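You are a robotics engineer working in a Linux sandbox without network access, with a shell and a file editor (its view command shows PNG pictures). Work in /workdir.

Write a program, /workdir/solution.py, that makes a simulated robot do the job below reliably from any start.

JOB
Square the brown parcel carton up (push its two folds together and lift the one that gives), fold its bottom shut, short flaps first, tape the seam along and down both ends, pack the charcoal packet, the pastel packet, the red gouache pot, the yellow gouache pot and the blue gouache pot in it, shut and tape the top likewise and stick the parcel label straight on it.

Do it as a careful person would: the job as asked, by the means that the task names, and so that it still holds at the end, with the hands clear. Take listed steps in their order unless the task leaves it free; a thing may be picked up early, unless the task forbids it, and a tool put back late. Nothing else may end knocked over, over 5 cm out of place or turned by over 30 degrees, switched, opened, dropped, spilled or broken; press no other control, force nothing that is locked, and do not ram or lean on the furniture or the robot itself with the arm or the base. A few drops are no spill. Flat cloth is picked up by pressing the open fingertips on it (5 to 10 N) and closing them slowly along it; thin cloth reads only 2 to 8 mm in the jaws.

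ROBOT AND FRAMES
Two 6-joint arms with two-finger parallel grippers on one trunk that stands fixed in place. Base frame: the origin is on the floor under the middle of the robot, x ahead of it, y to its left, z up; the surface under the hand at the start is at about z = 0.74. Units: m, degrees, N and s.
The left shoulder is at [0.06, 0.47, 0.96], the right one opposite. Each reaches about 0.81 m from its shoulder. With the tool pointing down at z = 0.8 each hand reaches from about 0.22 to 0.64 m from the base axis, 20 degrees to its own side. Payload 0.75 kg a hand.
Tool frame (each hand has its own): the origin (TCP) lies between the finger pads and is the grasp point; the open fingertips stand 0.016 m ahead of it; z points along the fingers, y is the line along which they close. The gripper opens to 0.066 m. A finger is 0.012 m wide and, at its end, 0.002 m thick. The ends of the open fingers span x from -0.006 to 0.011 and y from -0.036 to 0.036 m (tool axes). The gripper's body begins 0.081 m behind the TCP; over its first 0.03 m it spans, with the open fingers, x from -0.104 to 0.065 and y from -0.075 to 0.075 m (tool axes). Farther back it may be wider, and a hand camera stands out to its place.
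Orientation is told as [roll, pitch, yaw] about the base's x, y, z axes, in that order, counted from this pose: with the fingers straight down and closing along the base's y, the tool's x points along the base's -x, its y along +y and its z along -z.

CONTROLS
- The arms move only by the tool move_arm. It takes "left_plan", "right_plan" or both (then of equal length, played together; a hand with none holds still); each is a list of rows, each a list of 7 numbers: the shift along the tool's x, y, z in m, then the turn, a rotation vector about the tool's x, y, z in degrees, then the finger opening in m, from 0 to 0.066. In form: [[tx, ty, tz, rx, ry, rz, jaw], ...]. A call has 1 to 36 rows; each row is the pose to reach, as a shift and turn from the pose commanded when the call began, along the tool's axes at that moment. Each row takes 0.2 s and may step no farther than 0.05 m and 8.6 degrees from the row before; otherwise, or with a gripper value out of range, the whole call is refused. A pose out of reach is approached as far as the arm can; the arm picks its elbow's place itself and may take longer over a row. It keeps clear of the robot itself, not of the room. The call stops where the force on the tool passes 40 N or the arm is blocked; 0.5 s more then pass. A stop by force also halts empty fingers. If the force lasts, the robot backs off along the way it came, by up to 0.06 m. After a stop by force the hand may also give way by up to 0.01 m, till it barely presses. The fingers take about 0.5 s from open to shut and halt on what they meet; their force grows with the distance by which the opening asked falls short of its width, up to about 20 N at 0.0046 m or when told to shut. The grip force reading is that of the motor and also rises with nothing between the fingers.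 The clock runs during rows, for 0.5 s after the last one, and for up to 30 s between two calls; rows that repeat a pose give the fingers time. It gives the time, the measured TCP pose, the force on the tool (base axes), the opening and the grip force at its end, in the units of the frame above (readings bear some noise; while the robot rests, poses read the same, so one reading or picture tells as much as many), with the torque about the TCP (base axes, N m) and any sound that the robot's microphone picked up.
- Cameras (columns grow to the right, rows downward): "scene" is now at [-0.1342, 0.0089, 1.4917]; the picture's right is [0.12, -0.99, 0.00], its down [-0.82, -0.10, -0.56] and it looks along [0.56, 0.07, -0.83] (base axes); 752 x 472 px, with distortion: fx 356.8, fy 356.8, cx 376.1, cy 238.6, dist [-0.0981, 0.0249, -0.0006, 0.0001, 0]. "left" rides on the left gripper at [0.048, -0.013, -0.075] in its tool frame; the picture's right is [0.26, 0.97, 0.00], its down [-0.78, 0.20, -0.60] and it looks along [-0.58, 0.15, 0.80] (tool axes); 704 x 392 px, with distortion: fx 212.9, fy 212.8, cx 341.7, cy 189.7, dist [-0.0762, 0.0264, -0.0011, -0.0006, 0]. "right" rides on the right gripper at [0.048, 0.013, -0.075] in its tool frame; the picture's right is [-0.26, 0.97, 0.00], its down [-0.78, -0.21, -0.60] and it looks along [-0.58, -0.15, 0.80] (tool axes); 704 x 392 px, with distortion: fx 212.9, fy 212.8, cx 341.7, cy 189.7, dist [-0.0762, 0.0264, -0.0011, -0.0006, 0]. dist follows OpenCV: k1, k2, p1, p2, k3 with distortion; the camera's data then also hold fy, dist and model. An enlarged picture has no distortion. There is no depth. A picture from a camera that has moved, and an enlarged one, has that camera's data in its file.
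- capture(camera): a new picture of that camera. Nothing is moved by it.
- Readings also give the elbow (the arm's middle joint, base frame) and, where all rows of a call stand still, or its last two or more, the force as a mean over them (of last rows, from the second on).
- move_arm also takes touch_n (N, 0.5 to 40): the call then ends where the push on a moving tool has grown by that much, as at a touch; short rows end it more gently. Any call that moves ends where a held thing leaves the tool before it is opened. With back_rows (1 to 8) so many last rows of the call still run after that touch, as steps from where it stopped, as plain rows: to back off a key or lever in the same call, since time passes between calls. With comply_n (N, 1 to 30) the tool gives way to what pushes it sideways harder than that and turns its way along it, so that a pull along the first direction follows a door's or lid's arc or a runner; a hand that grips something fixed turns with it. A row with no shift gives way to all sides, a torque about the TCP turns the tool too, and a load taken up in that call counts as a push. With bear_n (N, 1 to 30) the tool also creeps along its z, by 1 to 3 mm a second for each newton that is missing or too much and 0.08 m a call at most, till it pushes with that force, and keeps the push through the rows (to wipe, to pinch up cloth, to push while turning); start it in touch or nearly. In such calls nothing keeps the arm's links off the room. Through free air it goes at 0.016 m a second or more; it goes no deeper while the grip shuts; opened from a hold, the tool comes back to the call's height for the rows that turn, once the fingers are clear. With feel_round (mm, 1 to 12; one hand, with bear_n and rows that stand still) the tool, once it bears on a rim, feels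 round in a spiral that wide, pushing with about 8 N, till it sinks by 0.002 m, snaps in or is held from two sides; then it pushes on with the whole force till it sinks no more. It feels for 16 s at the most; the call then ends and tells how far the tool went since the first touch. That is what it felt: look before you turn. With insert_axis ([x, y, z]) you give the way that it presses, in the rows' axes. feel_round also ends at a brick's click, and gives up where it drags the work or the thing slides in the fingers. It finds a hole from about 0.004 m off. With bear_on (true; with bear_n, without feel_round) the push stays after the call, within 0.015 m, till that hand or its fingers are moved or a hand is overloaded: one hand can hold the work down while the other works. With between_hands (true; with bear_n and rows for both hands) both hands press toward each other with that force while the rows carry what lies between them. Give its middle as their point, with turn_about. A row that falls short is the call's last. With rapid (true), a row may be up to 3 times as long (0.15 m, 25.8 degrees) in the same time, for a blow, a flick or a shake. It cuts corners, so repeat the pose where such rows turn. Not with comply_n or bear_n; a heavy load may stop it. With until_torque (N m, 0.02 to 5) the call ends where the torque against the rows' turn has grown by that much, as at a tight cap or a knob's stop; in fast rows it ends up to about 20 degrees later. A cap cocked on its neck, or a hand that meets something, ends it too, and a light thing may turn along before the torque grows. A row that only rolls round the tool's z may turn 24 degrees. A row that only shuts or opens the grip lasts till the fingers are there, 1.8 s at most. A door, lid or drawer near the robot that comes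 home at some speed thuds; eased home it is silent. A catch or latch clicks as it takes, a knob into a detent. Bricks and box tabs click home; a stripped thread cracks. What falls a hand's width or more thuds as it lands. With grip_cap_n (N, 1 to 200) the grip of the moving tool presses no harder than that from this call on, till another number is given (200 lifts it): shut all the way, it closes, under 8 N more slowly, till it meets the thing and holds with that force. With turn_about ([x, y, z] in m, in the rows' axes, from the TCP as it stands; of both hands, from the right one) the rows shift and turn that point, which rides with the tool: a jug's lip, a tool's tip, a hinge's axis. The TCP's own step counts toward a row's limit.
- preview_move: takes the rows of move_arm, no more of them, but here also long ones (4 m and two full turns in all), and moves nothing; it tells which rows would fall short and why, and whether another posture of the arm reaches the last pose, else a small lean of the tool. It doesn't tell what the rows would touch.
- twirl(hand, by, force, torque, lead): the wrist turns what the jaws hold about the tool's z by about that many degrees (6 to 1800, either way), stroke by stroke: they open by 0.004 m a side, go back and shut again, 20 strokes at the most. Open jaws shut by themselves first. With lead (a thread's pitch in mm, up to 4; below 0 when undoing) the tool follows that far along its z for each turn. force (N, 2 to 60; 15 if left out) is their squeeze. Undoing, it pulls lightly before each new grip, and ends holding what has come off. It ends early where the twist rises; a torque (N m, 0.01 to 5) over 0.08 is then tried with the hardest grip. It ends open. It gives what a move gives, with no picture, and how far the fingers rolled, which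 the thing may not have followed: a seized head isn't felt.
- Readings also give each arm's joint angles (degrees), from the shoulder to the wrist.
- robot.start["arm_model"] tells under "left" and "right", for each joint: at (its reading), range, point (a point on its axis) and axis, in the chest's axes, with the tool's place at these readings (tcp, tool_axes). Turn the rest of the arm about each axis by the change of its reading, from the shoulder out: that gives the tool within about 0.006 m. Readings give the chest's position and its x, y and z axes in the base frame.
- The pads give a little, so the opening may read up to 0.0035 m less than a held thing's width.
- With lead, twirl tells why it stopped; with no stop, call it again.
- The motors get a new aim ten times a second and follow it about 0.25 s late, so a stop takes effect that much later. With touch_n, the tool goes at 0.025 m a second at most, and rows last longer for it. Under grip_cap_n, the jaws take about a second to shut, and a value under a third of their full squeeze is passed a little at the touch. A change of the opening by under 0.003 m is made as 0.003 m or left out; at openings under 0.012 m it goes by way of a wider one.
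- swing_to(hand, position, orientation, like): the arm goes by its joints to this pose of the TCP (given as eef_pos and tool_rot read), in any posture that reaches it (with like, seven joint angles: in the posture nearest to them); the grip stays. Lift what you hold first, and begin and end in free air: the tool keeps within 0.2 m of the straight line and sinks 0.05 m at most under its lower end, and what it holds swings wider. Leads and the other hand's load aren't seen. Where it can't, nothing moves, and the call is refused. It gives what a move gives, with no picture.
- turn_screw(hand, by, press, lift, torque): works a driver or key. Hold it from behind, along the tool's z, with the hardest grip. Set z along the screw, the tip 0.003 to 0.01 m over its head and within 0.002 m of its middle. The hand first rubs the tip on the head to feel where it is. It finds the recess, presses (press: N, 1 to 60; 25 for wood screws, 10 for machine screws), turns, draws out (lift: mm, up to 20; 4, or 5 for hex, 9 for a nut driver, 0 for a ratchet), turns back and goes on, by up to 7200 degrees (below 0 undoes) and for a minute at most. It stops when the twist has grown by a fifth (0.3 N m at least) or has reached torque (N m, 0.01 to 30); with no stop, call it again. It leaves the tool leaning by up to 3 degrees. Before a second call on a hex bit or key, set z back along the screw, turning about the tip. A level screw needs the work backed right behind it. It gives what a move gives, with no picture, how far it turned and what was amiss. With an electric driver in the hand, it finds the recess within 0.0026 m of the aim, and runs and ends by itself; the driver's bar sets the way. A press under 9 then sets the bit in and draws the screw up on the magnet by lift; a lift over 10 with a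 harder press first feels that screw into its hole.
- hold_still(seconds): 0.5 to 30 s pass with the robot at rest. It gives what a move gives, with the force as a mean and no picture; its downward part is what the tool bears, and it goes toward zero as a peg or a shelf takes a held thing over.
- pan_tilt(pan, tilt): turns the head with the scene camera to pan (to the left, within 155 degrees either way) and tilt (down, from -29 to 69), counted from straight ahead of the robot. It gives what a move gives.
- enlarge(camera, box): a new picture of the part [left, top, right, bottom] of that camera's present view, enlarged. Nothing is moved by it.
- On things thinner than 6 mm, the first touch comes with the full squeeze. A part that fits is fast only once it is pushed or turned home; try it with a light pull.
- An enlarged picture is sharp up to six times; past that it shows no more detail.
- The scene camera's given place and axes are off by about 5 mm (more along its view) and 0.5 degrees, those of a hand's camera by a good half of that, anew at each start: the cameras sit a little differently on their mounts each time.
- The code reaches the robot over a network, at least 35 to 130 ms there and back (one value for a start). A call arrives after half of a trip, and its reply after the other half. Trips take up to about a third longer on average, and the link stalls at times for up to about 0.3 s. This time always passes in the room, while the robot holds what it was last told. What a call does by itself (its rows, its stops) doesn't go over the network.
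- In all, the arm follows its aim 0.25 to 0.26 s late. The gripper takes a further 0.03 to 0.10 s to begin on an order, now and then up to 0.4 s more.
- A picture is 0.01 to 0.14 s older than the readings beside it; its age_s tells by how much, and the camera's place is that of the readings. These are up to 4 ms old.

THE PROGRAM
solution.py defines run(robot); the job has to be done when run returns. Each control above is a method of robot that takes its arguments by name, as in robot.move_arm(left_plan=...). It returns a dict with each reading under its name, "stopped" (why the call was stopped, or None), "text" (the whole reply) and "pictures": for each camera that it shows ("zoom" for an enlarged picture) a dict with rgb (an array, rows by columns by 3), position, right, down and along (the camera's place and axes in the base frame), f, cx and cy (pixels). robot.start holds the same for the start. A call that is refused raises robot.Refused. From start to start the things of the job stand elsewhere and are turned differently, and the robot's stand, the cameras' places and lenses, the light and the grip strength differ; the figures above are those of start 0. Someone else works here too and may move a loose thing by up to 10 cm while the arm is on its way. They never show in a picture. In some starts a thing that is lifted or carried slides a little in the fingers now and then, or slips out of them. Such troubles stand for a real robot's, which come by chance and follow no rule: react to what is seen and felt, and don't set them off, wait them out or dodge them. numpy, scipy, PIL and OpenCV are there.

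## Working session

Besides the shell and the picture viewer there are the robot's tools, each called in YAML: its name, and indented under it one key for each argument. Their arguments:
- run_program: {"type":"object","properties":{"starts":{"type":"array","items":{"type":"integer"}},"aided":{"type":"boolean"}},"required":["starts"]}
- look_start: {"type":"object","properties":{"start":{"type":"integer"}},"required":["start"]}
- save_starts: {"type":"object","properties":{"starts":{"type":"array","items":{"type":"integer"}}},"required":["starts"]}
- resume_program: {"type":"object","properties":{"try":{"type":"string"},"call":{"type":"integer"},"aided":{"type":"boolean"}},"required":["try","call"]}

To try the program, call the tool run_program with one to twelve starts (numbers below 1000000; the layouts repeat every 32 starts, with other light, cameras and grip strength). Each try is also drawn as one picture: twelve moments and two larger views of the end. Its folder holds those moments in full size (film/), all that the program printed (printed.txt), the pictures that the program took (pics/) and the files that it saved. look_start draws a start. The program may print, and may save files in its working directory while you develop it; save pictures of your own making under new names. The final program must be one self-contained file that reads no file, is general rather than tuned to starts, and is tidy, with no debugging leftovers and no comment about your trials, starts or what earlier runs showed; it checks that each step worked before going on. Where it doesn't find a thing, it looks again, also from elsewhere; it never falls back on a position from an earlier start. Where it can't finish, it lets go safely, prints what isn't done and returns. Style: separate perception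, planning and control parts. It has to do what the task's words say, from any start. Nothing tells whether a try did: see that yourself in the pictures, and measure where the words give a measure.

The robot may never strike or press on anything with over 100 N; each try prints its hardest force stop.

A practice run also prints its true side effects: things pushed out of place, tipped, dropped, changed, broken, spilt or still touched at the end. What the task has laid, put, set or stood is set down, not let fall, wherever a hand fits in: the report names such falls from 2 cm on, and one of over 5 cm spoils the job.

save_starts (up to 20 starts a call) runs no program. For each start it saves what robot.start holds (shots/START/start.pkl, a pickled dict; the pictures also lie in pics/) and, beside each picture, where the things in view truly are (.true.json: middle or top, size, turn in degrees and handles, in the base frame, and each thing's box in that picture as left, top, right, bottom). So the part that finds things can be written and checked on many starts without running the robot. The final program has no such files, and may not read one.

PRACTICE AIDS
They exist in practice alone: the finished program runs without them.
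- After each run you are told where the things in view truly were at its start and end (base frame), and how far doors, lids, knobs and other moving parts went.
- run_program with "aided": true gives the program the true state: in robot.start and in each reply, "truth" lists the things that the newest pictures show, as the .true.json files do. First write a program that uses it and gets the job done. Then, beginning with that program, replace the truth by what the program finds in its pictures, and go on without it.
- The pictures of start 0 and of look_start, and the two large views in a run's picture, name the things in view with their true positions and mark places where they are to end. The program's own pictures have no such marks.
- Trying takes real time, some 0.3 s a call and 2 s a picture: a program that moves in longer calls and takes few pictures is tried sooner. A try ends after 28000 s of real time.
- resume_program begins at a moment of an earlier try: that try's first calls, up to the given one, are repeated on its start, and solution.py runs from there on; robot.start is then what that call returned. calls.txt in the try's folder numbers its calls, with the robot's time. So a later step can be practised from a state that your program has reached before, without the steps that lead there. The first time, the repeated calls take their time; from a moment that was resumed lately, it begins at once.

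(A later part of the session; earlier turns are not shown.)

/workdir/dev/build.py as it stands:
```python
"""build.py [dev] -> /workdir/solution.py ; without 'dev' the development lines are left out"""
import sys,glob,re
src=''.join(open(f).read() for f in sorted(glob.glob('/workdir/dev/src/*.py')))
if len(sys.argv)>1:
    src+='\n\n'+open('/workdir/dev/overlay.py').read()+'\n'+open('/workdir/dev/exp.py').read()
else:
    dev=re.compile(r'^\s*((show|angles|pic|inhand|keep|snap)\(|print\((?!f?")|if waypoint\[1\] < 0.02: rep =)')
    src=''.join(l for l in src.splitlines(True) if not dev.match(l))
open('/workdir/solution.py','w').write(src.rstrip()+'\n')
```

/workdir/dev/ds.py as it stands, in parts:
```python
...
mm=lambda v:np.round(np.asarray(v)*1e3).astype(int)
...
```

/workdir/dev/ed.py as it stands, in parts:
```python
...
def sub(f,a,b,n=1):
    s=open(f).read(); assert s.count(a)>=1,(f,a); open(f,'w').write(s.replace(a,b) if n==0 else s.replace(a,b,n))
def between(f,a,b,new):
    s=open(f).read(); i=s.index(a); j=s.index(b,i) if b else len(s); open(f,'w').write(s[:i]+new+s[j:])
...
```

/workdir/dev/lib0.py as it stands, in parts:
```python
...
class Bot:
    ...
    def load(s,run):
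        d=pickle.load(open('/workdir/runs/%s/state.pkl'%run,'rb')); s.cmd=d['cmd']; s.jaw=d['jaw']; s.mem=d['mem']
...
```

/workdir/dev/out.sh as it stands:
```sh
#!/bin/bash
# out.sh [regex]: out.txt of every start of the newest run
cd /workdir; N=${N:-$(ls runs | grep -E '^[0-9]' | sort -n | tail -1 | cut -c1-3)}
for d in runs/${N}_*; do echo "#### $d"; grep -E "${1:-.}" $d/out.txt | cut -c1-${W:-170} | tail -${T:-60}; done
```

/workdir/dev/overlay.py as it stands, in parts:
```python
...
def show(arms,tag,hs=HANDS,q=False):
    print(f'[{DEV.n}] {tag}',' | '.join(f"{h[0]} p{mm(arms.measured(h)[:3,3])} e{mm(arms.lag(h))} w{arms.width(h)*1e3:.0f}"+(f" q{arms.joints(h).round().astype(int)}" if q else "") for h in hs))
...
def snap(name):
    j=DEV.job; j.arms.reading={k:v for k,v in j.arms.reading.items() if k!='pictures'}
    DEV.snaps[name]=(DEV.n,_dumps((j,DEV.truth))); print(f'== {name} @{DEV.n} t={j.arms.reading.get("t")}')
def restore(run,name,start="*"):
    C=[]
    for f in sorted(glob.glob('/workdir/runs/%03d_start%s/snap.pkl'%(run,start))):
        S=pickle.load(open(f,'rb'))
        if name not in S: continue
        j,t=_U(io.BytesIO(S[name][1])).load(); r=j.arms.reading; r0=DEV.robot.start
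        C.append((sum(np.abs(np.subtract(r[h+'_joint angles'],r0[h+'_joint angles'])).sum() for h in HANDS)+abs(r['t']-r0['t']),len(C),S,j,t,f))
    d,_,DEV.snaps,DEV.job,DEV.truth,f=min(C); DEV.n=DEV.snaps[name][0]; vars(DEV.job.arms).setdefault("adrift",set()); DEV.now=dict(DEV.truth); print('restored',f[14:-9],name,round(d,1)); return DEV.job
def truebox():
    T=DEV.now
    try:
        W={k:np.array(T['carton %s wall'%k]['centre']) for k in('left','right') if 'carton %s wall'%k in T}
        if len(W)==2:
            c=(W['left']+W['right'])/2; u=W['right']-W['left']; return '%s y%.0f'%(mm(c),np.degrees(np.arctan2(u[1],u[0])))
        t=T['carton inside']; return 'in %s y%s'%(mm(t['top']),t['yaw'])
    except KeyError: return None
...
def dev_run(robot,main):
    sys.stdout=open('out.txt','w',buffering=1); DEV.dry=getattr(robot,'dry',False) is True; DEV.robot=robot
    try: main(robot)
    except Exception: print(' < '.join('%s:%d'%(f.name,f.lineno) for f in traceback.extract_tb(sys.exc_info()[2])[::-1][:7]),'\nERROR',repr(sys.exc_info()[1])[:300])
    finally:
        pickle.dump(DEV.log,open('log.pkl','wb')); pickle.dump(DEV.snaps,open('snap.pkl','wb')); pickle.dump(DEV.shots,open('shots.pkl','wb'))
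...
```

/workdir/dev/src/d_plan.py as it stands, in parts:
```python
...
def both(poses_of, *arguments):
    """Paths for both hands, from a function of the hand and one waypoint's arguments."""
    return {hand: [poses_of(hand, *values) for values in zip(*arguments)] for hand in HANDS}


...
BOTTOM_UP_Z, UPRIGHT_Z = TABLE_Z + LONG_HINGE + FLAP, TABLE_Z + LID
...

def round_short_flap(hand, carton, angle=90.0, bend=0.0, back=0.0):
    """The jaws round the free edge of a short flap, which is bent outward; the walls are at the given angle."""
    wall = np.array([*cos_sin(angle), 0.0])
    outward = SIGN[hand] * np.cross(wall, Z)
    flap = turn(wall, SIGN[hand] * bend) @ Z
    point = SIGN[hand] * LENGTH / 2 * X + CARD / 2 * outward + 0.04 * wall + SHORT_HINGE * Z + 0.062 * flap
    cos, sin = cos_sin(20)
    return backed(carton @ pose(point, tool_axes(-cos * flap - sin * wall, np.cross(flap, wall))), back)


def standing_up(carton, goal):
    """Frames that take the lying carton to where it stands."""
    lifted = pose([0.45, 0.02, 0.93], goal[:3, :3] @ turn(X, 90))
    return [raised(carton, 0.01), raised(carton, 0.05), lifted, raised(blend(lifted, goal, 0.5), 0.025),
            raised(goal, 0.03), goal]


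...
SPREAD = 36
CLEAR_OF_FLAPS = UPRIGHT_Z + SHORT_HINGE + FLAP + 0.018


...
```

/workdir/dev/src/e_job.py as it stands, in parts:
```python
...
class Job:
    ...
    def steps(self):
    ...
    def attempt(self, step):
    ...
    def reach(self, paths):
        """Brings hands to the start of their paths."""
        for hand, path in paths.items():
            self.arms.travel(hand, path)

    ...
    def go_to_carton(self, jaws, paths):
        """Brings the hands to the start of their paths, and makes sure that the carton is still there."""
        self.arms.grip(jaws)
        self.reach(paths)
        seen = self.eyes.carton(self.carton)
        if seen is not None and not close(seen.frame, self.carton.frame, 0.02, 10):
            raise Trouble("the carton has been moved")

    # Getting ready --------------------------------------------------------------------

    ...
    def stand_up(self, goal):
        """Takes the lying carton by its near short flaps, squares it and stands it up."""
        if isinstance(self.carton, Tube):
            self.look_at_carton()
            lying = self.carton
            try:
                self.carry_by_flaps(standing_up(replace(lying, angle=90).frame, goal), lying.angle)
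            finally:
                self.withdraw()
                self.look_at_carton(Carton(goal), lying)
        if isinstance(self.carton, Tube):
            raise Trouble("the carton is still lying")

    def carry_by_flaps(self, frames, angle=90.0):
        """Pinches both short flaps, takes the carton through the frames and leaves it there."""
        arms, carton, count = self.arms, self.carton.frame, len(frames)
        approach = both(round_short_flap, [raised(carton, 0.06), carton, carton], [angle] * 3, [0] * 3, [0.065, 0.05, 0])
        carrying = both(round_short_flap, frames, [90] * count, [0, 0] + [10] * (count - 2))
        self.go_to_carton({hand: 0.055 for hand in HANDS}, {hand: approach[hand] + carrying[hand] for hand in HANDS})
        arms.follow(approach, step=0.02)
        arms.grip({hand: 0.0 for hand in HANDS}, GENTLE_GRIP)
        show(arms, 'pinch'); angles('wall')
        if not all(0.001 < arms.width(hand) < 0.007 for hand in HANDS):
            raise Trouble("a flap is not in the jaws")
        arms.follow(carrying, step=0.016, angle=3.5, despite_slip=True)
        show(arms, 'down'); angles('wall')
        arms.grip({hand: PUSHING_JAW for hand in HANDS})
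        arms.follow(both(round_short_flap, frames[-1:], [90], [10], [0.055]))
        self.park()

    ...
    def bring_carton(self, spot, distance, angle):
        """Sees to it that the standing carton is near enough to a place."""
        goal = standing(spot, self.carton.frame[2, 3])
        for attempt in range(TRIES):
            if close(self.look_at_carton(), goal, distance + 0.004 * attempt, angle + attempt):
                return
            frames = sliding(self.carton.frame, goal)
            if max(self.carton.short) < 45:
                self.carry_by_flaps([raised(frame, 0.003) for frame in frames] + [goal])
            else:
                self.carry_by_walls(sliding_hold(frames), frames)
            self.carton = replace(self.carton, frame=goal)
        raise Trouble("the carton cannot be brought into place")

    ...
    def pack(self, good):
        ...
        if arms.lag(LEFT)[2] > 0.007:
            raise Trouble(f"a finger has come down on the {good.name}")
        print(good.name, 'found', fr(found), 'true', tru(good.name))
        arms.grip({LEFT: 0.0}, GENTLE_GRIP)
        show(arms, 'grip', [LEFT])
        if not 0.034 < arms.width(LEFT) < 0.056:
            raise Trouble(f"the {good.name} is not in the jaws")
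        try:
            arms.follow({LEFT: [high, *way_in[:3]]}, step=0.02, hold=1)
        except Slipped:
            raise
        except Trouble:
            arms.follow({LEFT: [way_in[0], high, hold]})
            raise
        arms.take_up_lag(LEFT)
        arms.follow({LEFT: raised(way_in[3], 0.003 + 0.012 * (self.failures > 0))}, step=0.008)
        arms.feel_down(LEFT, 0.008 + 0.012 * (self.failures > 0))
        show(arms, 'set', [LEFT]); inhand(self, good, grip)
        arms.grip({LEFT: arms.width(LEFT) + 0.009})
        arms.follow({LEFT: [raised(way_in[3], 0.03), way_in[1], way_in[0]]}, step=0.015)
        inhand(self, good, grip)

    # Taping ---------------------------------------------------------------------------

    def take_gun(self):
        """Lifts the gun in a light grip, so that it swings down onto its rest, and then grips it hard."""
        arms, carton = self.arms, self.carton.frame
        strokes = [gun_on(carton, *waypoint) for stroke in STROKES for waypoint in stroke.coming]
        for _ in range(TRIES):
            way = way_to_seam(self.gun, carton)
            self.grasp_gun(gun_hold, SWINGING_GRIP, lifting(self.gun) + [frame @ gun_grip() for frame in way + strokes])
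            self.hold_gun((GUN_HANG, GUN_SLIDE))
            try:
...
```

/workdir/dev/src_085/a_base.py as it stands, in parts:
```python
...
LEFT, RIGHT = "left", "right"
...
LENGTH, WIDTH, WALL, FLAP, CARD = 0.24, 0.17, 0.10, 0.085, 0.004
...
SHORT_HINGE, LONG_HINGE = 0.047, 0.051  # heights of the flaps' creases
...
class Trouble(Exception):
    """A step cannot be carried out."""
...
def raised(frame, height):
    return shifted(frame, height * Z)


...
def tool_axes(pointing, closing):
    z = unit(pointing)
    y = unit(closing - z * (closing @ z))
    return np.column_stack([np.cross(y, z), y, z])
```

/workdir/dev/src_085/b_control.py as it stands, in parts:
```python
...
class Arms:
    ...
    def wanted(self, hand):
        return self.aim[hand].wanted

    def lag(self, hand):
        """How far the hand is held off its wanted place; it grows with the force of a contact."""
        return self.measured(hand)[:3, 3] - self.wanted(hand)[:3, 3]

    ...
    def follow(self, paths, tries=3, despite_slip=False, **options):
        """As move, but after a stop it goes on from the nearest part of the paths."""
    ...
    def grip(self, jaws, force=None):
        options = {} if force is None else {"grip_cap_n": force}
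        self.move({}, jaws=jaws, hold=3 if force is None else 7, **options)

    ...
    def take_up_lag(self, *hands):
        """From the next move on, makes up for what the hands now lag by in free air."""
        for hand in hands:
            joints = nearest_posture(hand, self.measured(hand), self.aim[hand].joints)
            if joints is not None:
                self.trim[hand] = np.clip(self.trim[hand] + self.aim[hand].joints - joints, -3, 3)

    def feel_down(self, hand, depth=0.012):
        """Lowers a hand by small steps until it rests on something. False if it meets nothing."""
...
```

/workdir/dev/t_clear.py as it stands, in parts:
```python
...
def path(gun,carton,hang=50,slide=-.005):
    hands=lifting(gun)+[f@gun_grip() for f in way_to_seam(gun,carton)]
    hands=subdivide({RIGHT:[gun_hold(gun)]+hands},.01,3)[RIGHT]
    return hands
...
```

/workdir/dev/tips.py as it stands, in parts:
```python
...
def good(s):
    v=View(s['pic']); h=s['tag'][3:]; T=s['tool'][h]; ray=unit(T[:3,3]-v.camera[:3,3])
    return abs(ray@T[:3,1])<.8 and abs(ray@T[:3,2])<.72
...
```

```bash
cd /workdir/dev; cat > /tmp/l.py <<'EOF'
import sys; sys.path.insert(0,'/workdir/dev')
from ds import *
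import re
for f in sorted(glob.glob('/workdir/runs/08[17]_*')):
    s=open(f+'/out.txt').read(); L={e[0]:e for e in pickle.load(open(f+'/log.pkl','rb'))}; o=[]
    for n in map(int,re.findall(r'\[(\d+)\] set l',s)):
        k=n
        while L[k+1][4]['left'][2,3]<L[n+1][4]['left'][2,3]+.022: k-=1
        d=lambda k:np.array(L[k][3]['left_eef_pos'])-L[k+1][4]['left'][:3,3]
        o.append('%s/%d'%(mm(d(k)-d(n)),n-k))
    print(f[14:],*o)
EOF
python3 /tmp/l.py; cd ..; N=087 W=150 T=70 dev/out.sh 'tape [0-3]|rips|!!|== s(5|13|14)' | grep -v 'tape [12] #########' | awk '/start28/{f=1} /start50/{f=0} !f' | cut -c1-150 | head -120
```

```text
081_start17 [-3  3 -4]/5 [-1  4 -5]/5 [-2 -2 -2]/5 [0 1 3]/4 [-2 -2 -2]/4
081_start18 [ 1 -4 -2]/5 [-2  2 -4]/4 [-1  1 -5]/3 [ 1  3 -4]/5 [ 0  1 -4]/5
081_start21 [ 2  2 -6]/4 [ 0  2 -3]/3 [-3  1 -9]/10 [ 1  1 -3]/4 [-1  3 -5]/4
087_start27 [-2 -1 -4]/6 [-3  1 -1]/3 [ 1  1 -6]/5 [ 4 -4  0]/4 [-4 -1 -6]/5
087_start28 [-3  1 -3]/6 [-4  4 -3]/4 [-3  1 -5]/5 [ 1  1 -5]/5 [ 1  0 -4]/5
087_start29 [-1 -1 -3]/11 [ 3  7 -6]/4
087_start50 [-2  1 -5]/6 [7 0 0]/7 [ 0 -2 -3]/2 [ 1  3 -3]/11 [-5  1 -5]/4
#### runs/087_start27
185 97 13 128 > 106 1 11 127 e 0 8 b 359 -74 -37 depth 42 rips 2 shift [0 4 0]
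201 8 3 96 > 15 -5 11 97 e 2 11 b 359 -74 -37 depth 9 rips 5 shift [0 0 0]
215 -122 2 85 > -123 -7 9 89 e -5 9 b 357 -74 -37 depth 12 rips 6 shift [0 0 0]
234 -107 -32 41 > -140 -25 -57 55 e -9 -6 b 358 -74 -36 depth 30 rips 2 shift [0 7 0]
0.23 0.28 0.27    tape 3 ###
0.23 0.23 0.23    tape 3 ###
0.01 0.39 0.40    tape 0 .##
  !! TROUBLE 258 the tape has not taken all along
296 95 14 128 > 116 -14 11 123 e 0 7 b 352 -63 -35 depth 44 rips 1 shift [0 4 8]
0.22 0.24 0.25    tape 3 ###
321 105 10 126 > 123 8 12 122 e 4 13 b 352 -63 -35 depth 34 rips 4 shift [0 4 8]
0.23 0.25 0.25    tape 3 ###
0.22 0.24 0.22    tape 3 ###
0.41 0.40 0.41    tape 0 ###
== s5 @346 t=714.2
== s13 @500 t=1076.7
573 104 11 126 > 105 -1 11 125 e -3 9 b 384 -67 -38 depth 35 rips 4 shift [0 4 0]
589 8 1 96 > 10 -11 10 97 e 2 11 b 384 -67 -38 depth 11 rips 4 shift [0 0 0]
604 -122 -1 85 > -127 -8 3 88 e -3 3 b 382 -67 -38 depth 15 rips 3 shift [0 0 0]
625 -100 -28 39 > -143 -36 -45 53 e -10 -1 b 383 -67 -38 depth 36 rips 0 shift [0 7 0]
0.01 -0.00 0.01    tape 3 ...
650 -101 -29 40 > -142 -22 -43 51 e -10 -1 b 383 -67 -38 depth 35 rips 1 shift [ 0 19  0]
0.25 0.18 0.00    tape 3 ##.
674 -102 -30 40 > -139 -8 -55 50 e -11 -5 b 383 -67 -38 depth 33 rips 0 shift [ 0 19 -8]
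0.28 0.18 0.01    tape 3 ##.
0.28 0.26 -0.00    tape 3 ##.
0.37 0.37 0.38    tape 0 ###
  !! TROUBLE 699 the tape has not taken all along
736 -99 -28 39 > -148 -22 -60 54 e -10 -3 b 383 -63 -37 depth 37 rips 0 shift [ 0 31 -8]
0.26 0.06 0.00    tape 3 #..
761 -95 -26 38 > -142 -43 -57 52 e -9 -8 b 383 -63 -37 depth 41 rips 0 shift [ 0 -4 -6]
0.28 0.05 0.01    tape 3 #..
786 -101 -29 40 > -143 -28 -55 52 e -10 -2 b 383 -63 -37 depth 35 rips 1 shift [ 0  7 -6]
0.26 0.28 0.26    tape 3 ###
0.30 0.27 0.27    tape 3 ###
0.38 0.40 0.40    tape 0 ###
== s14 @810 t=1671.6
#### runs/087_start50
186 87 17 130 > 107 -1 22 128 e 3 4 b 358 -71 -37 depth 48 rips 4 shift [0 4 0]
204 8 -9 96 > 19 -2 11 96 e 2 12 b 358 -71 -37 depth 21 rips 5 shift [0 0 0]
220 -122 -10 85 > -111 4 10 86 e -1 13 b 353 -73 -39 depth 22 rips 5 shift [0 0 0]
243 -91 -24 37 > -144 -32 -49 53 e -8 -6 b 354 -74 -38 depth 44 rips 1 shift [0 7 0]
0.18 0.22 0.23    tape 3 ###
0.22 0.22 0.22    tape 3 ###
0.42 0.43 0.43    tape 0 ###
== s5 @267 t=550.6
  !! TROUBLE 357 the pastel packet has been moved
  !! TROUBLE 416 something has slipped out of the jaws
== s13 @462 t=954.3
537 100 12 127 > 107 2 10 126 e 2 5 b 390 -73 -38 depth 39 rips 5 shift [0 4 0]
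553 8 2 96 > 15 1 10 96 e 3 13 b 390 -73 -38 depth 10 rips 5 shift [0 0 0]
568 -122 3 85 > -126 -2 5 87 e -8 6 b 390 -74 -38 depth 11 rips 3 shift [0 0 0]
587 -108 -32 41 > -142 -20 -55 52 e -10 -4 b 391 -75 -38 depth 28 rips 3 shift [0 7 0]
0.27 0.27 0.26    tape 3 ###
0.29 0.29 0.28    tape 3 ###
0.39 0.39 0.40    tape 0 ###
== s14 @611 t=1242.5
```

```bash
cd /workdir; ls -l --time-style=full-iso runs/087_*/film.png | cut -c25-; cat > /tmp/e3.py <<'EOF'
import sys; sys.path.insert(0,'/workdir/dev'); from ed import *
sub(P,'''def round_short_flap(hand, carton, angle=90.0, bend=0.0, back=0.0):
    """The jaws round the free edge of a short flap, which is bent outward; the walls are at the given angle."""
''','''def round_short_flap(side, hand, carton, angle=90.0, bend=0.0, back=0.0):
    """The jaws round the free edge of a short flap, which is bent outward; the walls are at the given angle.

    They come from the given side of the seam: the upper one of a lying carton (1), the near one of a standing one (-1).
    """
''')
sub(P,'''CARD / 2 * outward + 0.04 * wall + SHORT_HINGE''','''CARD / 2 * outward + 0.04 * side * wall + SHORT_HINGE''')
sub(P,'''tool_axes(-cos * flap - sin * wall, np.cross(flap, wall))), back)''','''tool_axes(-cos * flap - sin * side * wall, side * np.cross(flap, wall))), back)''')
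sub(P,'''CLEAR_OF_FLAPS = UPRIGHT_Z + SHORT_HINGE + FLAP + 0.018
''','''SLIDE_IN_JAWS = 0.022  # how far a thing can slide down in the fingers and still be held
CLEAR_OF_FLAPS = UPRIGHT_Z + SHORT_HINGE + FLAP + SLIDE_IN_JAWS + 0.016
''')
sub(J,'''        self.arms.grip(jaws)
        self.reach(paths)
        seen = self.eyes.carton(self.carton)
''','''        self.arms.grip(jaws)
        self.reach(paths)
        self.check_carton()

    def check_carton(self):
        seen = self.eyes.carton(self.carton)
''')
sub(J,'''self.carry_by_flaps(standing_up(replace(lying, angle=90).frame, goal), lying.angle)''','''self.carry_by_flaps(1, standing_up(replace(lying, angle=90).frame, goal), lying.angle)''')
sub(J,'''    def carry_by_flaps(self, frames, angle=90.0):
        """Pinches both short flaps, takes the carton through the frames and leaves it there."""
        arms, carton, count = self.arms, self.carton.frame, len(frames)
        approach = both(round_short_flap, [raised''','''    def carry_by_flaps(self, side, frames, angle=90.0):
        """Pinches both short flaps, takes the carton through the frames and leaves it there."""
        arms, carton, count, round_flap = self.arms, self.carton.frame, len(frames), partial(round_short_flap, side)
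        approach = both(round_flap, [raised''')
sub(J,'''carrying = both(round_short_flap, frames,''','''carrying = both(round_flap, frames,''')
sub(J,'''arms.follow(both(round_short_flap, frames[-1:],''','''arms.follow(both(round_flap, frames[-1:],''')
sub(J,'''self.carry_by_flaps([raised(frame, 0.003)''','''self.carry_by_flaps(-1, [raised(frame, 0.003)''')
between(J,'''        try:
            arms.follow({LEFT: [high, *way_in[:3]]}''','''        show(arms, 'set', [LEFT])''','''        try:
            arms.follow({LEFT: [high, way_in[0]]}, step=0.02)
            self.check_carton()
            self.lower_into_slot(way_in, SLIDE_IN_JAWS if good.round else 0.012)
        except Slipped:
            raise
        except Trouble:
            arms.follow({LEFT: [way_in[0], high, hold]})
            raise
''')
sub(J,'''    # Taping ---------------------------------------------------------------------------

    def take_gun''','''    def lower_into_slot(self, way_in, doubt):
        """Feels the held thing down onto the carton's floor, which it may meet earlier by so much."""
        arms = self.arms
        arms.follow({LEFT: way_in[1:3]}, step=0.02, hold=1, tries=1)
        if np.linalg.norm(arms.lag(LEFT)) > 0.02:
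            raise Trouble("something is in the way in the carton")
        arms.take_up_lag(LEFT)
        arms.follow({LEFT: raised(way_in[3], doubt)}, step=0.008)
        arms.feel_down(LEFT, doubt + 0.005)

    # Taping ---------------------------------------------------------------------------

    def take_gun''')
EOF
cat dev/ed.py; python3 /tmp/e3.py; sed -n '/def pack/,/# Taping/p' dev/src/e_job.py | tail -36; cd dev; python3 packtest.py | grep -c X;  python3 packtest.py | sed -n '28,30p'; cd ..; dev/chain.sh; cd dev; LAB='.38 -.44' LY=-7 python3 dry.py '!|TROUBLE|Error|ERROR' | grep -v 'SNAG\|q3min 49\|apart\|body z\|glides' | tail
```

```text
 1627491 1970-01-01 00:00:00.000000000 +0000 runs/087_start27/film.png
 1599555 1970-01-01 00:00:00.000000000 +0000 runs/087_start28/film.png
 1675453 1970-01-01 00:00:00.000000000 +0000 runs/087_start29/film.png
 1677207 1970-01-01 00:00:00.000000000 +0000 runs/087_start50/film.png
D='/workdir/dev/src/'; A,B,C,P,J=[D+n for n in('a_base.py','b_control.py','c_view.py','d_plan.py','e_job.py')]
def sub(f,a,b,n=1):
    s=open(f).read(); assert s.count(a)>=1,(f,a); open(f,'w').write(s.replace(a,b) if n==0 else s.replace(a,b,n))
def between(f,a,b,new):
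    s=open(f).read(); i=s.index(a); j=s.index(b,i) if b else len(s); open(f,'w').write(s[:i]+new+s[j:])
def add(f,new): open(f,'a').write(new)
        print('   above', None if seen is None else mm(seen[:2, 3] - found[:2, 3]))
        if seen is not None and moved(seen, found, 0.014, 15):
            raise Trouble(f"the {good.name} has been moved")
        arms.follow({LEFT: hold}, step=0.012)
        if arms.lag(LEFT)[2] > 0.007:
            raise Trouble(f"a finger has come down on the {good.name}")
        print(good.name, 'found', fr(found), 'true', tru(good.name))
        arms.grip({LEFT: 0.0}, GENTLE_GRIP)
        show(arms, 'grip', [LEFT])
        if not 0.034 < arms.width(LEFT) < 0.056:
            raise Trouble(f"the {good.name} is not in the jaws")
        try:
            arms.follow({LEFT: [high, way_in[0]]}, step=0.02)
            self.check_carton()
            self.lower_into_slot(way_in, SLIDE_IN_JAWS if good.round else 0.012)
        except Slipped:
            raise
        except Trouble:
            arms.follow({LEFT: [way_in[0], high, hold]})
            raise
        show(arms, 'set', [LEFT]); inhand(self, good, grip)
        arms.grip({LEFT: arms.width(LEFT) + 0.009})
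        arms.follow({LEFT: [raised(way_in[3], 0.03), way_in[1], way_in[0]]}, step=0.015)
        inhand(self, good, grip)

    def lower_into_slot(self, way_in, doubt):
        """Feels the held thing down onto the carton's floor, which it may meet earlier by so much."""
        arms = self.arms
        arms.follow({LEFT: way_in[1:3]}, step=0.02, hold=1, tries=1)
        if np.linalg.norm(arms.lag(LEFT)) > 0.02:
            raise Trouble("something is in the way in the carton")
        arms.take_up_lag(LEFT)
        arms.follow({LEFT: raised(way_in[3], doubt)}, step=0.008)
        arms.feel_down(LEFT, doubt + 0.005)

    # Taping ---------------------------------------------------------------------------
0
27  -95 l15 r240 d-11 n196 |   85 l 0 r290 d 41 n176 |    0 l 0 r350 d184 n152 |    0 l 0 r491 d232 n238 |    0 l 0 r332 d126 n194
28   -1 l15 r277 d 67 n  3 |    0 l 0 r259 d 76 n 46 |    0 l 0 r287 d 94 n211 |    0 l 0 r319 d 61 n212 |    0 l 0 r260 d 71 n137
29  -89 l 0 r429 d217 n152 |  -89 l 0 r346 d132 n158 | -130 l10 r271 d  4 n212 |    0 l 0 r225 d 30 n141 |    0 l 0 r236 d 38 n171
   ! right over deck z 0.840 in put_gun_down:2424 arms.follow({RIGHT: lowering}, step=0.012)
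   ! right over deck z 0.840 in grip:480 self.move({}, jaws=jaws, hold=3 if force is None else 7, **o
   ! right over deck z 0.840 in let_go_of_gun:1961 self.arms.follow({RIGHT: raised(self.arms.wanted(RIGHT), np.
 t 1169
```

```bash
cd /workdir; cat > /tmp/e4.py <<'EOF'
import sys; sys.path.insert(0,'/workdir/dev'); from ed import *
sub(J,'''            arms.follow({LEFT: [way_in[0], high, hold]})
''','''            arms.follow({LEFT: [raised(arms.wanted(LEFT), high[2, 3] - arms.wanted(LEFT)[2, 3]), high, hold]})
''')
EOF
python3 /tmp/e4.py; cat > dev/exp.py <<'EOF'
def main(robot):
    J=restore(87,'s10')
    for i,(name,step) in list(enumerate(J.steps()))[10:13]:
        if i==11:
            J.attempt(partial(J.bring_carton,np.array([.41,-.03,-78.]),.03,12)); print('DISPLACED',truebox())
        J.attempt(step); snap('s%d'%(i+1))
def run(robot): dev_run(robot,main)
EOF
python3 dev/build.py dev
```

```text
(no output)
```

resume_program:
  try: "runs/087_start29"
  call: 392
  aided: true

```text
start 29: the program ran to its end; ended at 1100 s after 152 calls; force stops 1, the hardest at 40 N; side effects: none; picture: runs/088_start29/film.png
truly, at the start (base frame, m): brown parcel carton middle [0.286, 0.144, 0.742], turned -90.0 degrees; charcoal packet middle [0.483, 0.368, 0.76], turned -90.0 degrees; brown parcel carton inside top [0.241, 0.144, 0.828], turned -90.0 degrees; pastel packet middle [0.398, 0.368, 0.759], turned -90.0 degrees; red gouache pot middle [0.233, 0.323, 0.774], turned -90.0 degrees; yellow gouache pot middle [0.233, 0.413, 0.774], turned -90.0 degrees; blue gouache pot middle [0.308, 0.368, 0.774], turned -90.0 degrees; parcel label middle [0.44, -0.468, 0.815], turned -98.0 degrees; brown parcel carton back top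 flap middle [0.379, -0.027, 0.752], turned to 0.0 degrees (shut 90.0, open 0.0); brown parcel carton back wall middle [0.285, -0.026, 0.752], turned to 178.0 degrees (shut 90.0, open 0.0); brown parcel carton front top flap middle [0.38, 0.143, 0.742], turned to 0.0 degrees (shut 90.0, open 0.0); brown parcel carton back bottom flap middle [0.191, -0.026, 0.752], turned to 0.0 degrees (shut 90.0, open 0.0); brown parcel carton left top flap middle [0.376, 0.178, 0.749], turned to 0.0 degrees (shut 90.0, open 0.0); brown parcel carton left wall middle [0.286, 0.179, 0.749], turned to 2.0 degrees (shut 90.0, open 0.0); parcel goods board middle [0.358, 0.368, 0.744], turned -90.0 degrees; brown parcel carton front bottom flap middle [0.192, 0.144, 0.742], turned to 0.0 degrees (shut 90.0, open 0.0)
truly, at the end (base frame, m): brown parcel carton middle [0.448, 0.049, 0.792], turned -91.0 degrees; charcoal packet middle [0.366, 0.104, 0.759], turned -1.0 degrees; brown parcel carton inside top [0.362, 0.051, 0.748], turned -91.0 degrees; pastel packet middle [0.365, -0.004, 0.758], turned 180.0 degrees; red gouache pot middle [0.42, 0.048, 0.77], turned 45.0 degrees; yellow gouache pot middle [0.312, 0.048, 0.77], turned -108.0 degrees; blue gouache pot middle [0.368, 0.047, 0.77], turned -90.0 degrees; parcel label middle [0.44, -0.468, 0.815], turned -98.0 degrees; brown parcel carton left top flap middle [0.364, 0.17, 0.882], turned to -1.1 degrees (shut 90.0, open 0.0); brown parcel carton front top flap middle [0.468, 0.049, 0.882], turned to -26.8 degrees (shut 90.0, open 0.0); brown parcel carton back top flap middle [0.256, 0.047, 0.882], turned to -25.8 degrees (shut 90.0, open 0.0); brown parcel carton left wall middle [0.364, 0.17, 0.792], turned to 87.8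 degrees (shut 90.0, open 0.0); brown parcel carton right top flap middle [0.359, -0.075, 0.882], turned to -0.8 degrees (shut 90.0, open 0.0); brown parcel carton back wall middle [0.275, 0.046, 0.792], turned to 92.2 degrees (shut 90.0, open 0.0); brown parcel carton left bottom flap middle [0.365, 0.126, 0.746], turned to 89.9 degrees (shut 90.0, open 0.0); brown parcel carton front bottom flap middle [0.405, 0.05, 0.742], turned to 90.1 degrees (shut 90.0, open 0.0)
truly, parts that move: brown parcel carton back top flap turns from 90 (shut) to 0 (open) degrees: 0 at the start, -56 to 4.7 on the way, -25.8 at the end; brown parcel carton back wall turns from 90 (shut) to 0 (open) degrees: 178 at the start, 45 to 178 on the way, 92.2 at the end; brown parcel carton front top flap turns from 90 (shut) to 0 (open) degrees: 0 at the start, -57.9 to 1.8 on the way, -26.8 at the end; brown parcel carton back bottom flap turns from 90 (shut) to 0 (open) degrees: 0 at the start, 0 to 90.4 on the way, 90.1 at the end; brown parcel carton left top flap turns from 90 (shut) to 0 (open) degrees: 0 at the start, -9.3 to 1.4 on the way, -1.1 at the end; brown parcel carton left wall turns from 90 (shut) to 0 (open) degrees: 2 at the start, 2 to 135 on the way, 87.8 at the end; brown parcel carton front bottom flap turns from 90 (shut) to 0 (open) degrees: 0 at the start, 0 to 90.4 on the way, 90.1 at the end; brown parcel carton left bottom flap turns from 90 (shut) to 0 (open) degrees: 0 at the start, -8.7 to 156.9 on the way, 89.9 at the end
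```

```bash
cd /workdir; W=200 T=80 dev/out.sh
```

```text
#### runs/088_start29
restored 087_start29 s10 0.0
   seen Carton [361  48] -97 [-26. -24.] 1.0 0.91 0.07 | true in [362  50 748] y-99.0
   above [0 0]
red gouache pot found [227 324 748] y0 true red gouache pot [233 323 774] y-90.0 t0
[404] grip l p[227 322 788] e[ 0 -1 -2] w43
   seen Carton [361  48] -97 [-26. -22.] 0.95 0.88 0.1 | true in [362  50 748] y-99.0
[421] set l p[416  41 786] e[ 3 -1  4] w40
    in box [ 1 58  4] y 47 t 0 | told [ 1 56  4] box [362  50] -99
    in box [ 1 58  4] y 47 t 0 | told [-59   0 222] box [362  50] -99
== s11 @423 t=874.7
   seen Carton [361  48] -97 [-27. -24.] 1.0 0.88 0.09 | true in [362  50 748] y-99.0
   seen Carton [361  47] -97 [-27. -24.] 0.85 0.89 0.08 | true [361  48 792] y-98
[434] pinch l p[338 174 900] e[ 1  0 -2] w3 | r p[307 -69 901] e[ 2 -1 -1] w3
   T bw=92 lw=87 rw=87
[435] down l p[341  90 900] e[-2 -2 -1] w3 | r p[ 397 -166  902] e[-1  2  1] w3
   T bw=92 lw=87 rw=87
   seen Carton [408 -30] -78 [-28. -23.] 0.95 0.91 0.07 | true in [406 -29 748] y-79.0
DISPLACED in [406 -29 748] y-79.0
   seen Carton [407 -29] -78 [-28. -23.] 0.95 0.91 0.06 | true in [406 -29 748] y-79.0
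   seen Carton [408 -30] -78 [-28. -21.] 0.77 0.9 0.07 | true [406 -32 792] y-79
[447] pinch l p[345  82 900] e[ 1  0 -2] w3 | r p[ 393 -159  899] e[-1 -2 -3] w3
   T bw=92 lw=87 rw=87
[448] down l p[324 180 900] e[-1 -3 -1] w3 | r p[322 -83 899] e[-3  0 -2] w3
   T bw=92 lw=87 rw=87
   seen Carton [362  50] -90 [-24. -23.] 1.0 0.88 0.08 | true in [362  51 748] y-91.0
   above [-1  0]
yellow gouache pot found [227 413 748] y0 true yellow gouache pot [233 413 774] y-90.0 t0
[462] grip l p[228 413 788] e[ 1  0 -2] w42
  [463] STOP stopped in row 5 (left hand): the held thing left the tool; the comman
  !! TROUBLE 464 something has slipped out of the jaws
   seen Carton [362  50] -90 [-24. -23.] 1.0 0.89 0.08 | true in [362  51 748] y-91.0
   marks [0.96 0.89]
   above [-1  0]
yellow gouache pot found [223 411 748] y0 true yellow gouache pot [229 411 774] y-110.0 t0
[479] grip l p[223 411 777] e[ 0  0 -2] w41
  [480] STOP stopped in row 6 (left hand): the held thing left the tool; the comman
  !! TROUBLE 481 something has slipped out of the jaws
   seen Carton [362  50] -90 [-25. -23.] 1.0 0.89 0.08 | true in [362  51 748] y-91.0
   marks [0.95 0.91]
   above [-1  0]
yellow gouache pot found [215 411 748] y0 true yellow gouache pot [221 411 774] y-108.0 t0
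[496] grip l p[214 412 778] e[-1  1 -1] w40
   seen Carton [362  50] -90 [-24. -23.] 0.98 0.84 0.09 | true in [362  51 748] y-91.0
[513] set l p[308  49 774] e[-2 -1  3] w40
    in box [  4 -50   4] y 73 t 0 | told [  1 -54   3] box [362  51] -91
    in box [  4 -50   4] y 73 t 0 | told [-61   0 221] box [362  51] -91
== s12 @515 t=1054.6
   seen Carton [362  50] -90 [-25. -23.] 1.0 0.88 0.08 | true in [362  51 748] y-91.0
   above [0 0]
blue gouache pot found [302 369 748] y0 true blue gouache pot [308 368 774] y-90.0 t0
[525] grip l p[301 368 789] e[-1  0 -1] w42
   seen Carton [362  50] -90 [-24. -23.] 0.94 0.87 0.09 | true in [362  51 748] y-91.0
[542] set l p[363  48 785] e[ 1 -2  3] w42
    in box [4 6 4] y -89 t 0 | told [2 1 3] box [362  51] -91
    in box [4 6 4] y -89 t 0 | told [-61   0 221] box [362  51] -91
== s13 @544 t=1100.1
```

```bash
cd /workdir; python3 dev/build.py; cp solution.py dev/final_089.py; rm -rf dev/src_089; cp -r dev/src dev/src_089; python3 -m py_compile solution.py && echo compiled; python3 -m pyflakes solution.py 2>/dev/null | head; grep -n 'print(\|DEV\|truth\|tru(\|open(' solution.py; awk 'length>132' solution.py | wc -l; wc -l solution.py; diff dev/final_085.py solution.py | grep '^>' | cut -c1-140
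```

```text
compiled
2461:            print(f"Stopped because {trouble}. Not done: {', '.join(name for name, _ in steps[index:])}.")
2463:    print("The parcel is packed, taped and labelled.")
1
2463 solution.py
>     """Something that lies on a level surface: its convex solids, with the origin at its foot.
> 
>     At least the given share of what is seen of it has its colour.
>     """
>     share: float = 0.42
> def packet(name, length, height, colour, share):
>                  range(-90, 90, 6), share)
> GOODS = (packet("charcoal packet", 0.14, 0.024, black, 0.66),
>          packet("pastel packet", 0.085, 0.022, among_goods(green), 0.42),
>     fits = rim < 0.55 and shown > 0.36 and for_it > thing.share and against_it < 0.6 * min(for_it, 0.6)
>         arms = [corners for hand in HANDS for corners in robot_solids(hand, self.arms.joints(hand), self.arms.width(hand))]
>         view.hide([DECK - 0.008 * X] + arms)
> def round_short_flap(side, hand, carton, angle=90.0, bend=0.0, back=0.0):
>     """The jaws round the free edge of a short flap, which is bent outward; the walls are at the given angle.
> 
>     They come from the given side of the seam: the upper one of a lying carton (1), the near one of a standing one (-1).
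>     """
>     point = SIGN[hand] * LENGTH / 2 * X + CARD / 2 * outward + 0.04 * side * wall + SHORT_HINGE * Z + 0.062 * flap
>     return backed(carton @ pose(point, tool_axes(-cos * flap - sin * side * wall, side * np.cross(flap, wall))), back)
> SLIDE_IN_JAWS = 0.022  # how far a thing can slide down in the fingers and still be held
> CLEAR_OF_FLAPS = UPRIGHT_Z + SHORT_HINGE + FLAP + SLIDE_IN_JAWS + 0.016
> def overhang(frame):
>     """How far a hand that spans a thing reaches past the table's side, where other furniture may stand."""
>     return max(frame[1, 3] + 0.075 * abs(frame[0, 0]) - TABLE_HALF_WIDTH, 0.0)
> 
> 
> def goods_grip(good, frame, low):
>     """The hand's pose in the frame of one of the goods.
> 
>     A low grip also takes a pot that lies on its side. A packet at the table's side is taken nearer to the robot.
>     """
>     pitch = SLOTS[good][2]
>     if good.round:
>         return pose((0.031 if low else 0.042) * Z, level_jaws(X, pitch))
>     nearer = min(overhang(frame), 0.22 * good.size[0])
>     return pose([-nearer, 0.0, good.size[2] + 0.001], level_jaws(X, pitch + 420 * nearer))
>     """The hand on a thing; it leans about the thing's length, away from the robot's deck and from the table's side."""
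>     in_deck = max(depth_in_deck(place(frame @ grip, fingers), 0.002), 0.0)
>     lean = np.clip(np.copysign(1200 * in_deck, frame[1, 0]) + np.copysign(500 * overhang(frame), frame[0, 0]), -16, 16)
>     return pose(place(frame, grip[:3, 3]), frame[:3, :3] @ turn(X, lean) @ grip[:3, :3])
>         high = shifted(turned @ grip, (CLEAR_OF_FLAPS - frame[2, 3]) * Z - overhang(turned) * Y)
>         way = [drawn_in(LEFT, high), raised(hold, 0.05), hold]
>     more than the given contrast. While no tape is laid, the sidesteps across the seam are tried in turn; on the walls
>         self.untaped, self.misses = {}, Counter()
>         self.check_carton()
> 
>     def check_carton(self):
>                 self.carry_by_flaps(1, standing_up(replace(lying, angle=90).frame, goal), lying.angle)
>     def carry_by_flaps(self, side, frames, angle=90.0):
>         arms, carton, count, round_flap = self.arms, self.carton.frame, len(frames), partial(round_short_flap, side)
>         approach = both(round_flap, [raised(carton, 0.06), carton, carton], [angle] * 3, [0] * 3, [0.065, 0.05, 0])
>         carrying = both(round_flap, frames, [90] * count, [0, 0] + [10] * (count - 2))
>         arms.follow(both(round_flap, frames[-1:], [90], [10], [0.055]))
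>                 self.carry_by_flaps(-1, [raised(frame, 0.003) for frame in frames] + [goal])
>             self.untaped, self.misses = {stroke: np.zeros(3) for stroke in STROKES}, Counter()
>             loose = min(self.carton.long) < 80 or not self.misses
>         arms, eyes, carton = self.arms, self.eyes, self.carton.frame
>         grip = goods_grip(good, found, low=self.failures > 0)
>             arms.follow({LEFT: [high, way_in[0]]}, step=0.02)
>             self.check_carton()
>             self.lower_into_slot(way_in, SLIDE_IN_JAWS if good.round else 0.012)
>             arms.follow({LEFT: [raised(arms.wanted(LEFT), high[2, 3] - arms.wanted(LEFT)[2, 3]), high, hold]})
>     def lower_into_slot(self, way_in, doubt):
>         """Feels the held thing down onto the carton's floor, which it may meet earlier by so much."""
>         arms = self.arms
>         arms.follow({LEFT: way_in[1:3]}, step=0.02, hold=1, tries=1)
>         if np.linalg.norm(arms.lag(LEFT)) > 0.02:
>             raise Trouble("something is in the way in the carton")
>         arms.take_up_lag(LEFT)
>         arms.follow({LEFT: raised(way_in[3], doubt)}, step=0.008)
>         arms.feel_down(LEFT, doubt + 0.005)
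> 
>                 sidestep = stroke.sidesteps[self.misses[stroke] % len(stroke.sidesteps)]
>                 heard = self.stroke(stroke, self.untaped[stroke] + sidestep * Y)
>                 self.misses[stroke] += not heard
>                 if heard > 1:
```

run_program:
  starts: [123,124,125,114,101,102,110,99,121,108]

```text
start 123: the program ran to its end; ended at 1812 s after 952 calls; force stops 0; side effects: none; picture: runs/089_start123/film.png
truly, at the start (base frame, m): brown parcel carton middle [0.313, 0.1, 0.742], turned -82.0 degrees; charcoal packet middle [0.225, 0.354, 0.76], turned 85.0 degrees; brown parcel carton inside top [0.269, 0.094, 0.828], turned -82.0 degrees; pastel packet middle [0.31, 0.346, 0.759], turned 85.0 degrees; red gouache pot middle [0.479, 0.375, 0.774], turned 85.0 degrees; yellow gouache pot middle [0.47, 0.285, 0.774], turned 85.0 degrees; blue gouache pot middle [0.4, 0.337, 0.774], turned 85.0 degrees; parcel label middle [0.379, -0.474, 0.815], turned -95.0 degrees; brown parcel carton back wall middle [0.336, -0.068, 0.752], turned to 178.0 degrees (shut 90.0, open 0.0); brown parcel carton back top flap middle [0.429, -0.055, 0.752], turned to 0.0 degrees (shut 90.0, open 0.0); brown parcel carton front top flap middle [0.406, 0.113, 0.742], turned to 0.0 degrees (shut 90.0, open 0.0); brown parcel carton back bottom flap middle [0.243, -0.081, 0.752], turned to 0.0 degrees (shut 90.0, open 0.0); brown parcel carton left wall middle [0.308, 0.135, 0.749], turned to 2.0 degrees (shut 90.0, open 0.0); brown parcel carton left top flap middle [0.397, 0.147, 0.749], turned to 0.0 degrees (shut 90.0, open 0.0); brown parcel carton front bottom flap middle [0.22, 0.088, 0.742], turned to 0.0 degrees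 (shut 90.0, open 0.0); brown parcel carton left bottom flap middle [0.219, 0.123, 0.749], turned to 0.0 degrees (shut 90.0, open 0.0)
truly, at the end (base frame, m): brown parcel carton middle [0.43, -0.003, 0.792], turned -106.0 degrees; charcoal packet middle [0.36, 0.074, 0.759], turned 165.0 degrees; brown parcel carton inside top [0.347, 0.021, 0.748], turned -106.0 degrees; pastel packet middle [0.339, -0.034, 0.758], turned -15.0 degrees; red gouache pot middle [0.401, 0.006, 0.769], turned 38.0 degrees; yellow gouache pot middle [0.3, 0.036, 0.77], turned 61.0 degrees; blue gouache pot middle [0.35, 0.018, 0.769], turned 67.0 degrees; parcel label middle [0.383, -0.002, 0.845], turned -15.0 degrees; parcel goods board middle [0.35, 0.342, 0.744], turned 85.0 degrees; brown parcel carton left top flap middle [0.369, 0.095, 0.839], turned to 90.0 degrees (shut 90.0, open 0.0); red tape gun middle [0.341, -0.27, 0.769], turned 1.0 degrees; brown parcel carton left wall middle [0.381, 0.137, 0.792], turned to 89.0 degrees (shut 90.0, open 0.0); brown parcel carton right top flap middle [0.324, -0.056, 0.839], turned to 90.0 degrees (shut 90.0, open 0.0); brown parcel carton right wall middle [0.312, -0.097, 0.792], turned to 89.0 degrees (shut 90.0, open 0.0); label feeder middle [0.405, -0.476, 0.777], turned -95.0 degrees
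truly, parts that move: brown parcel carton back wall turns from 90 (shut) to 0 (open) degrees: 178 at the start, 45 to 178 on the way, 91 at the end; brown parcel carton back top flap turns from 90 (shut) to 0 (open) degrees: 0 at the start, -52.9 to 90.3 on the way, 89.7 at the end; brown parcel carton front top flap turns from 90 (shut) to 0 (open) degrees: 0 at the start, -60.3 to 90.3 on the way, 90.2 at the end; brown parcel carton back bottom flap turns from 90 (shut) to 0 (open) degrees: 0 at the start, 0 to 90.3 on the way, 90 at the end; brown parcel carton left wall turns from 90 (shut) to 0 (open) degrees: 2 at the start, 2 to 135 on the way, 89 at the end; brown parcel carton left top flap turns from 90 (shut) to 0 (open) degrees: 0 at the start, -8.1 to 141.6 on the way, 90 at the end; brown parcel carton front bottom flap turns from 90 (shut) to 0 (open) degrees: 0 at the start, 0 to 90.4 on the way, 90 at the end; brown parcel carton left bottom flap turns from 90 (shut) to 0 (open) degrees: 0 at the start, -8.3 to 157.8 on the way, 89.7 at the end
The parcel is packed, taped and labelled.

start 124: the program ran to its end; ended at 1450 s after 691 calls; force stops 0; side effects: none; picture: runs/089_start124/film.png
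truly, at the start (base frame, m): charcoal packet middle [0.348, 0.574, 0.76], turned -1.0 degrees; brown parcel carton inside top [0.385, 0.141, 0.828], turned -99.0 degrees; pastel packet middle [0.346, 0.489, 0.759], turned -1.0 degrees; red gouache pot middle [0.389, 0.323, 0.774], turned -1.0 degrees; yellow gouache pot middle [0.299, 0.325, 0.774], turned -1.0 degrees; blue gouache pot middle [0.345, 0.399, 0.774], turned -1.0 degrees; parcel label middle [0.421, -0.432, 0.815], turned -84.0 degrees; brown parcel carton back bottom flap middle [0.31, -0.019, 0.752], turned to 0.0 degrees (shut 90.0, open 0.0); brown parcel carton back wall middle [0.402, -0.034, 0.752], turned to 178.0 degrees (shut 90.0, open 0.0); brown parcel carton front bottom flap middle [0.337, 0.149, 0.742], turned to 0.0 degrees (shut 90.0, open 0.0); brown parcel carton back top flap middle [0.495, -0.049, 0.752], turned to 0.0 degrees (shut 90.0, open 0.0); brown parcel carton left bottom flap middle [0.346, 0.183, 0.749], turned to 0.0 degrees (shut 90.0, open 0.0); brown parcel carton left wall middle [0.435, 0.168, 0.749], turned to 2.0 degrees (shut 90.0, open 0.0); brown parcel carton front top flap middle [0.522, 0.119, 0.742], turned to 0.0 degrees (shut 90.0, open 0.0); brown parcel carton left top flap middle [0.524, 0.154, 0.749], turned to 0.0 degrees (shut 90.0, open 0.0); red tape gun middle [0.389, -0.264, 0.769], turned -5.0 degrees
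truly, at the end (base frame, m): brown parcel carton middle [0.436, 0.0, 0.792], turned -105.0 degrees; charcoal packet middle [0.365, 0.071, 0.759], turned -16.0 degrees; brown parcel carton inside top [0.352, 0.023, 0.748], turned -105.0 degrees; pastel packet middle [0.342, -0.03, 0.758], turned -15.0 degrees; red gouache pot middle [0.403, 0.004, 0.769], turned -19.0 degrees; yellow gouache pot middle [0.302, 0.035, 0.769], turned -16.0 degrees; blue gouache pot middle [0.351, 0.021, 0.769], turned -16.0 degrees; parcel label middle [0.387, 0.003, 0.845], turned -15.0 degrees; parcel goods board middle [0.346, 0.449, 0.744], turned -1.0 degrees; brown parcel carton left top flap middle [0.373, 0.097, 0.839], turned to 90.0 degrees (shut 90.0, open 0.0); brown parcel carton left wall middle [0.384, 0.139, 0.792], turned to 88.9 degrees (shut 90.0, open 0.0); brown parcel carton right top flap middle [0.33, -0.054, 0.839], turned to 90.0 degrees (shut 90.0, open 0.0); red tape gun middle [0.388, -0.263, 0.769], turned -4.0 degrees; brown parcel carton right wall middle [0.32, -0.096, 0.792], turned to 88.9 degrees (shut 90.0, open 0.0); label feeder middle [0.446, -0.429, 0.777], turned -84.0 degrees; brown parcel carton front top flap middle [0.394, 0.011, 0.843], turned to 90.2 degrees (shut 90.0, open 0.0)
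truly, parts that move: brown parcel carton back bottom flap turns from 90 (shut) to 0 (open) degrees: 0 at the start, 0 to 90.4 on the way, 90 at the end; brown parcel carton back wall turns from 90 (shut) to 0 (open) degrees: 178 at the start, 45 to 178 on the way, 91.1 at the end; brown parcel carton front bottom flap turns from 90 (shut) to 0 (open) degrees: 0 at the start, 0 to 90.4 on the way, 90 at the end; brown parcel carton back top flap turns from 90 (shut) to 0 (open) degrees: 0 at the start, -58 to 90.3 on the way, 90 at the end; brown parcel carton left bottom flap turns from 90 (shut) to 0 (open) degrees: 0 at the start, -8.4 to 154.5 on the way, 89.7 at the end; brown parcel carton left wall turns from 90 (shut) to 0 (open) degrees: 2 at the start, 2 to 135 on the way, 88.9 at the end; brown parcel carton front top flap turns from 90 (shut) to 0 (open) degrees: 0 at the start, -59.2 to 90.3 on the way, 90.2 at the end; brown parcel carton left top flap turns from 90 (shut) to 0 (open) degrees: 0 at the start, -8.3 to 141.4 on the way, 90 at the end
The parcel is packed, taped and labelled.

start 125: the program ran to its end; ended at 1405 s after 682 calls; force stops 0; side effects: none; picture: runs/089_start125/film.png
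truly, at the start (base frame, m): brown parcel carton middle [0.286, 0.144, 0.742], turned -90.0 degrees; charcoal packet middle [0.483, 0.368, 0.76], turned -90.0 degrees; brown parcel carton inside top [0.241, 0.144, 0.828], turned -90.0 degrees; pastel packet middle [0.398, 0.368, 0.759], turned -90.0 degrees; red gouache pot middle [0.233, 0.323, 0.774], turned -90.0 degrees; yellow gouache pot middle [0.233, 0.413, 0.774], turned -90.0 degrees; blue gouache pot middle [0.308, 0.368, 0.774], turned -90.0 degrees; parcel label middle [0.44, -0.468, 0.815], turned -98.0 degrees; brown parcel carton back wall middle [0.285, -0.026, 0.752], turned to 178.0 degrees (shut 90.0, open 0.0); brown parcel carton back top flap middle [0.379, -0.027, 0.752], turned to 0.0 degrees (shut 90.0, open 0.0); brown parcel carton back bottom flap middle [0.191, -0.026, 0.752], turned to 0.0 degrees (shut 90.0, open 0.0); parcel goods board middle [0.358, 0.368, 0.744], turned -90.0 degrees; brown parcel carton left wall middle [0.286, 0.179, 0.749], turned to 2.0 degrees (shut 90.0, open 0.0); brown parcel carton front top flap middle [0.38, 0.143, 0.742], turned to 0.0 degrees (shut 90.0, open 0.0); brown parcel carton front bottom flap middle [0.192, 0.144, 0.742], turned to 0.0 degrees (shut 90.0, open 0.0); brown parcel carton left top flap middle [0.376, 0.178, 0.749], turned to 0.0 degrees (shut 90.0, open 0.0)
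truly, at the end (base frame, m): brown parcel carton middle [0.435, -0.004, 0.792], turned -106.0 degrees; charcoal packet middle [0.365, 0.074, 0.759], turned 169.0 degrees; brown parcel carton inside top [0.352, 0.02, 0.748], turned -106.0 degrees; pastel packet middle [0.34, -0.036, 0.758], turned 158.0 degrees; red gouache pot middle [0.406, 0.004, 0.769], turned 35.0 degrees; yellow gouache pot middle [0.304, 0.032, 0.769], turned -106.0 degrees; blue gouache pot middle [0.352, 0.016, 0.769], turned -106.0 degrees; parcel label middle [0.385, -0.002, 0.845], turned -15.0 degrees; parcel goods board middle [0.358, 0.368, 0.744], turned -90.0 degrees; brown parcel carton left top flap middle [0.373, 0.094, 0.839], turned to 90.0 degrees (shut 90.0, open 0.0); brown parcel carton left wall middle [0.385, 0.136, 0.792], turned to 88.9 degrees (shut 90.0, open 0.0); red tape gun middle [0.357, -0.312, 0.769], turned 5.0 degrees; brown parcel carton right top flap middle [0.329, -0.057, 0.839], turned to 90.0 degrees (shut 90.0, open 0.0); brown parcel carton right wall middle [0.317, -0.099, 0.792], turned to 88.9 degrees (shut 90.0, open 0.0); label feeder middle [0.465, -0.472, 0.777], turned -98.0 degrees; brown parcel carton back top flap middle [0.309, 0.029, 0.843], turned to 90.0 degrees (shut 90.0, open 0.0)
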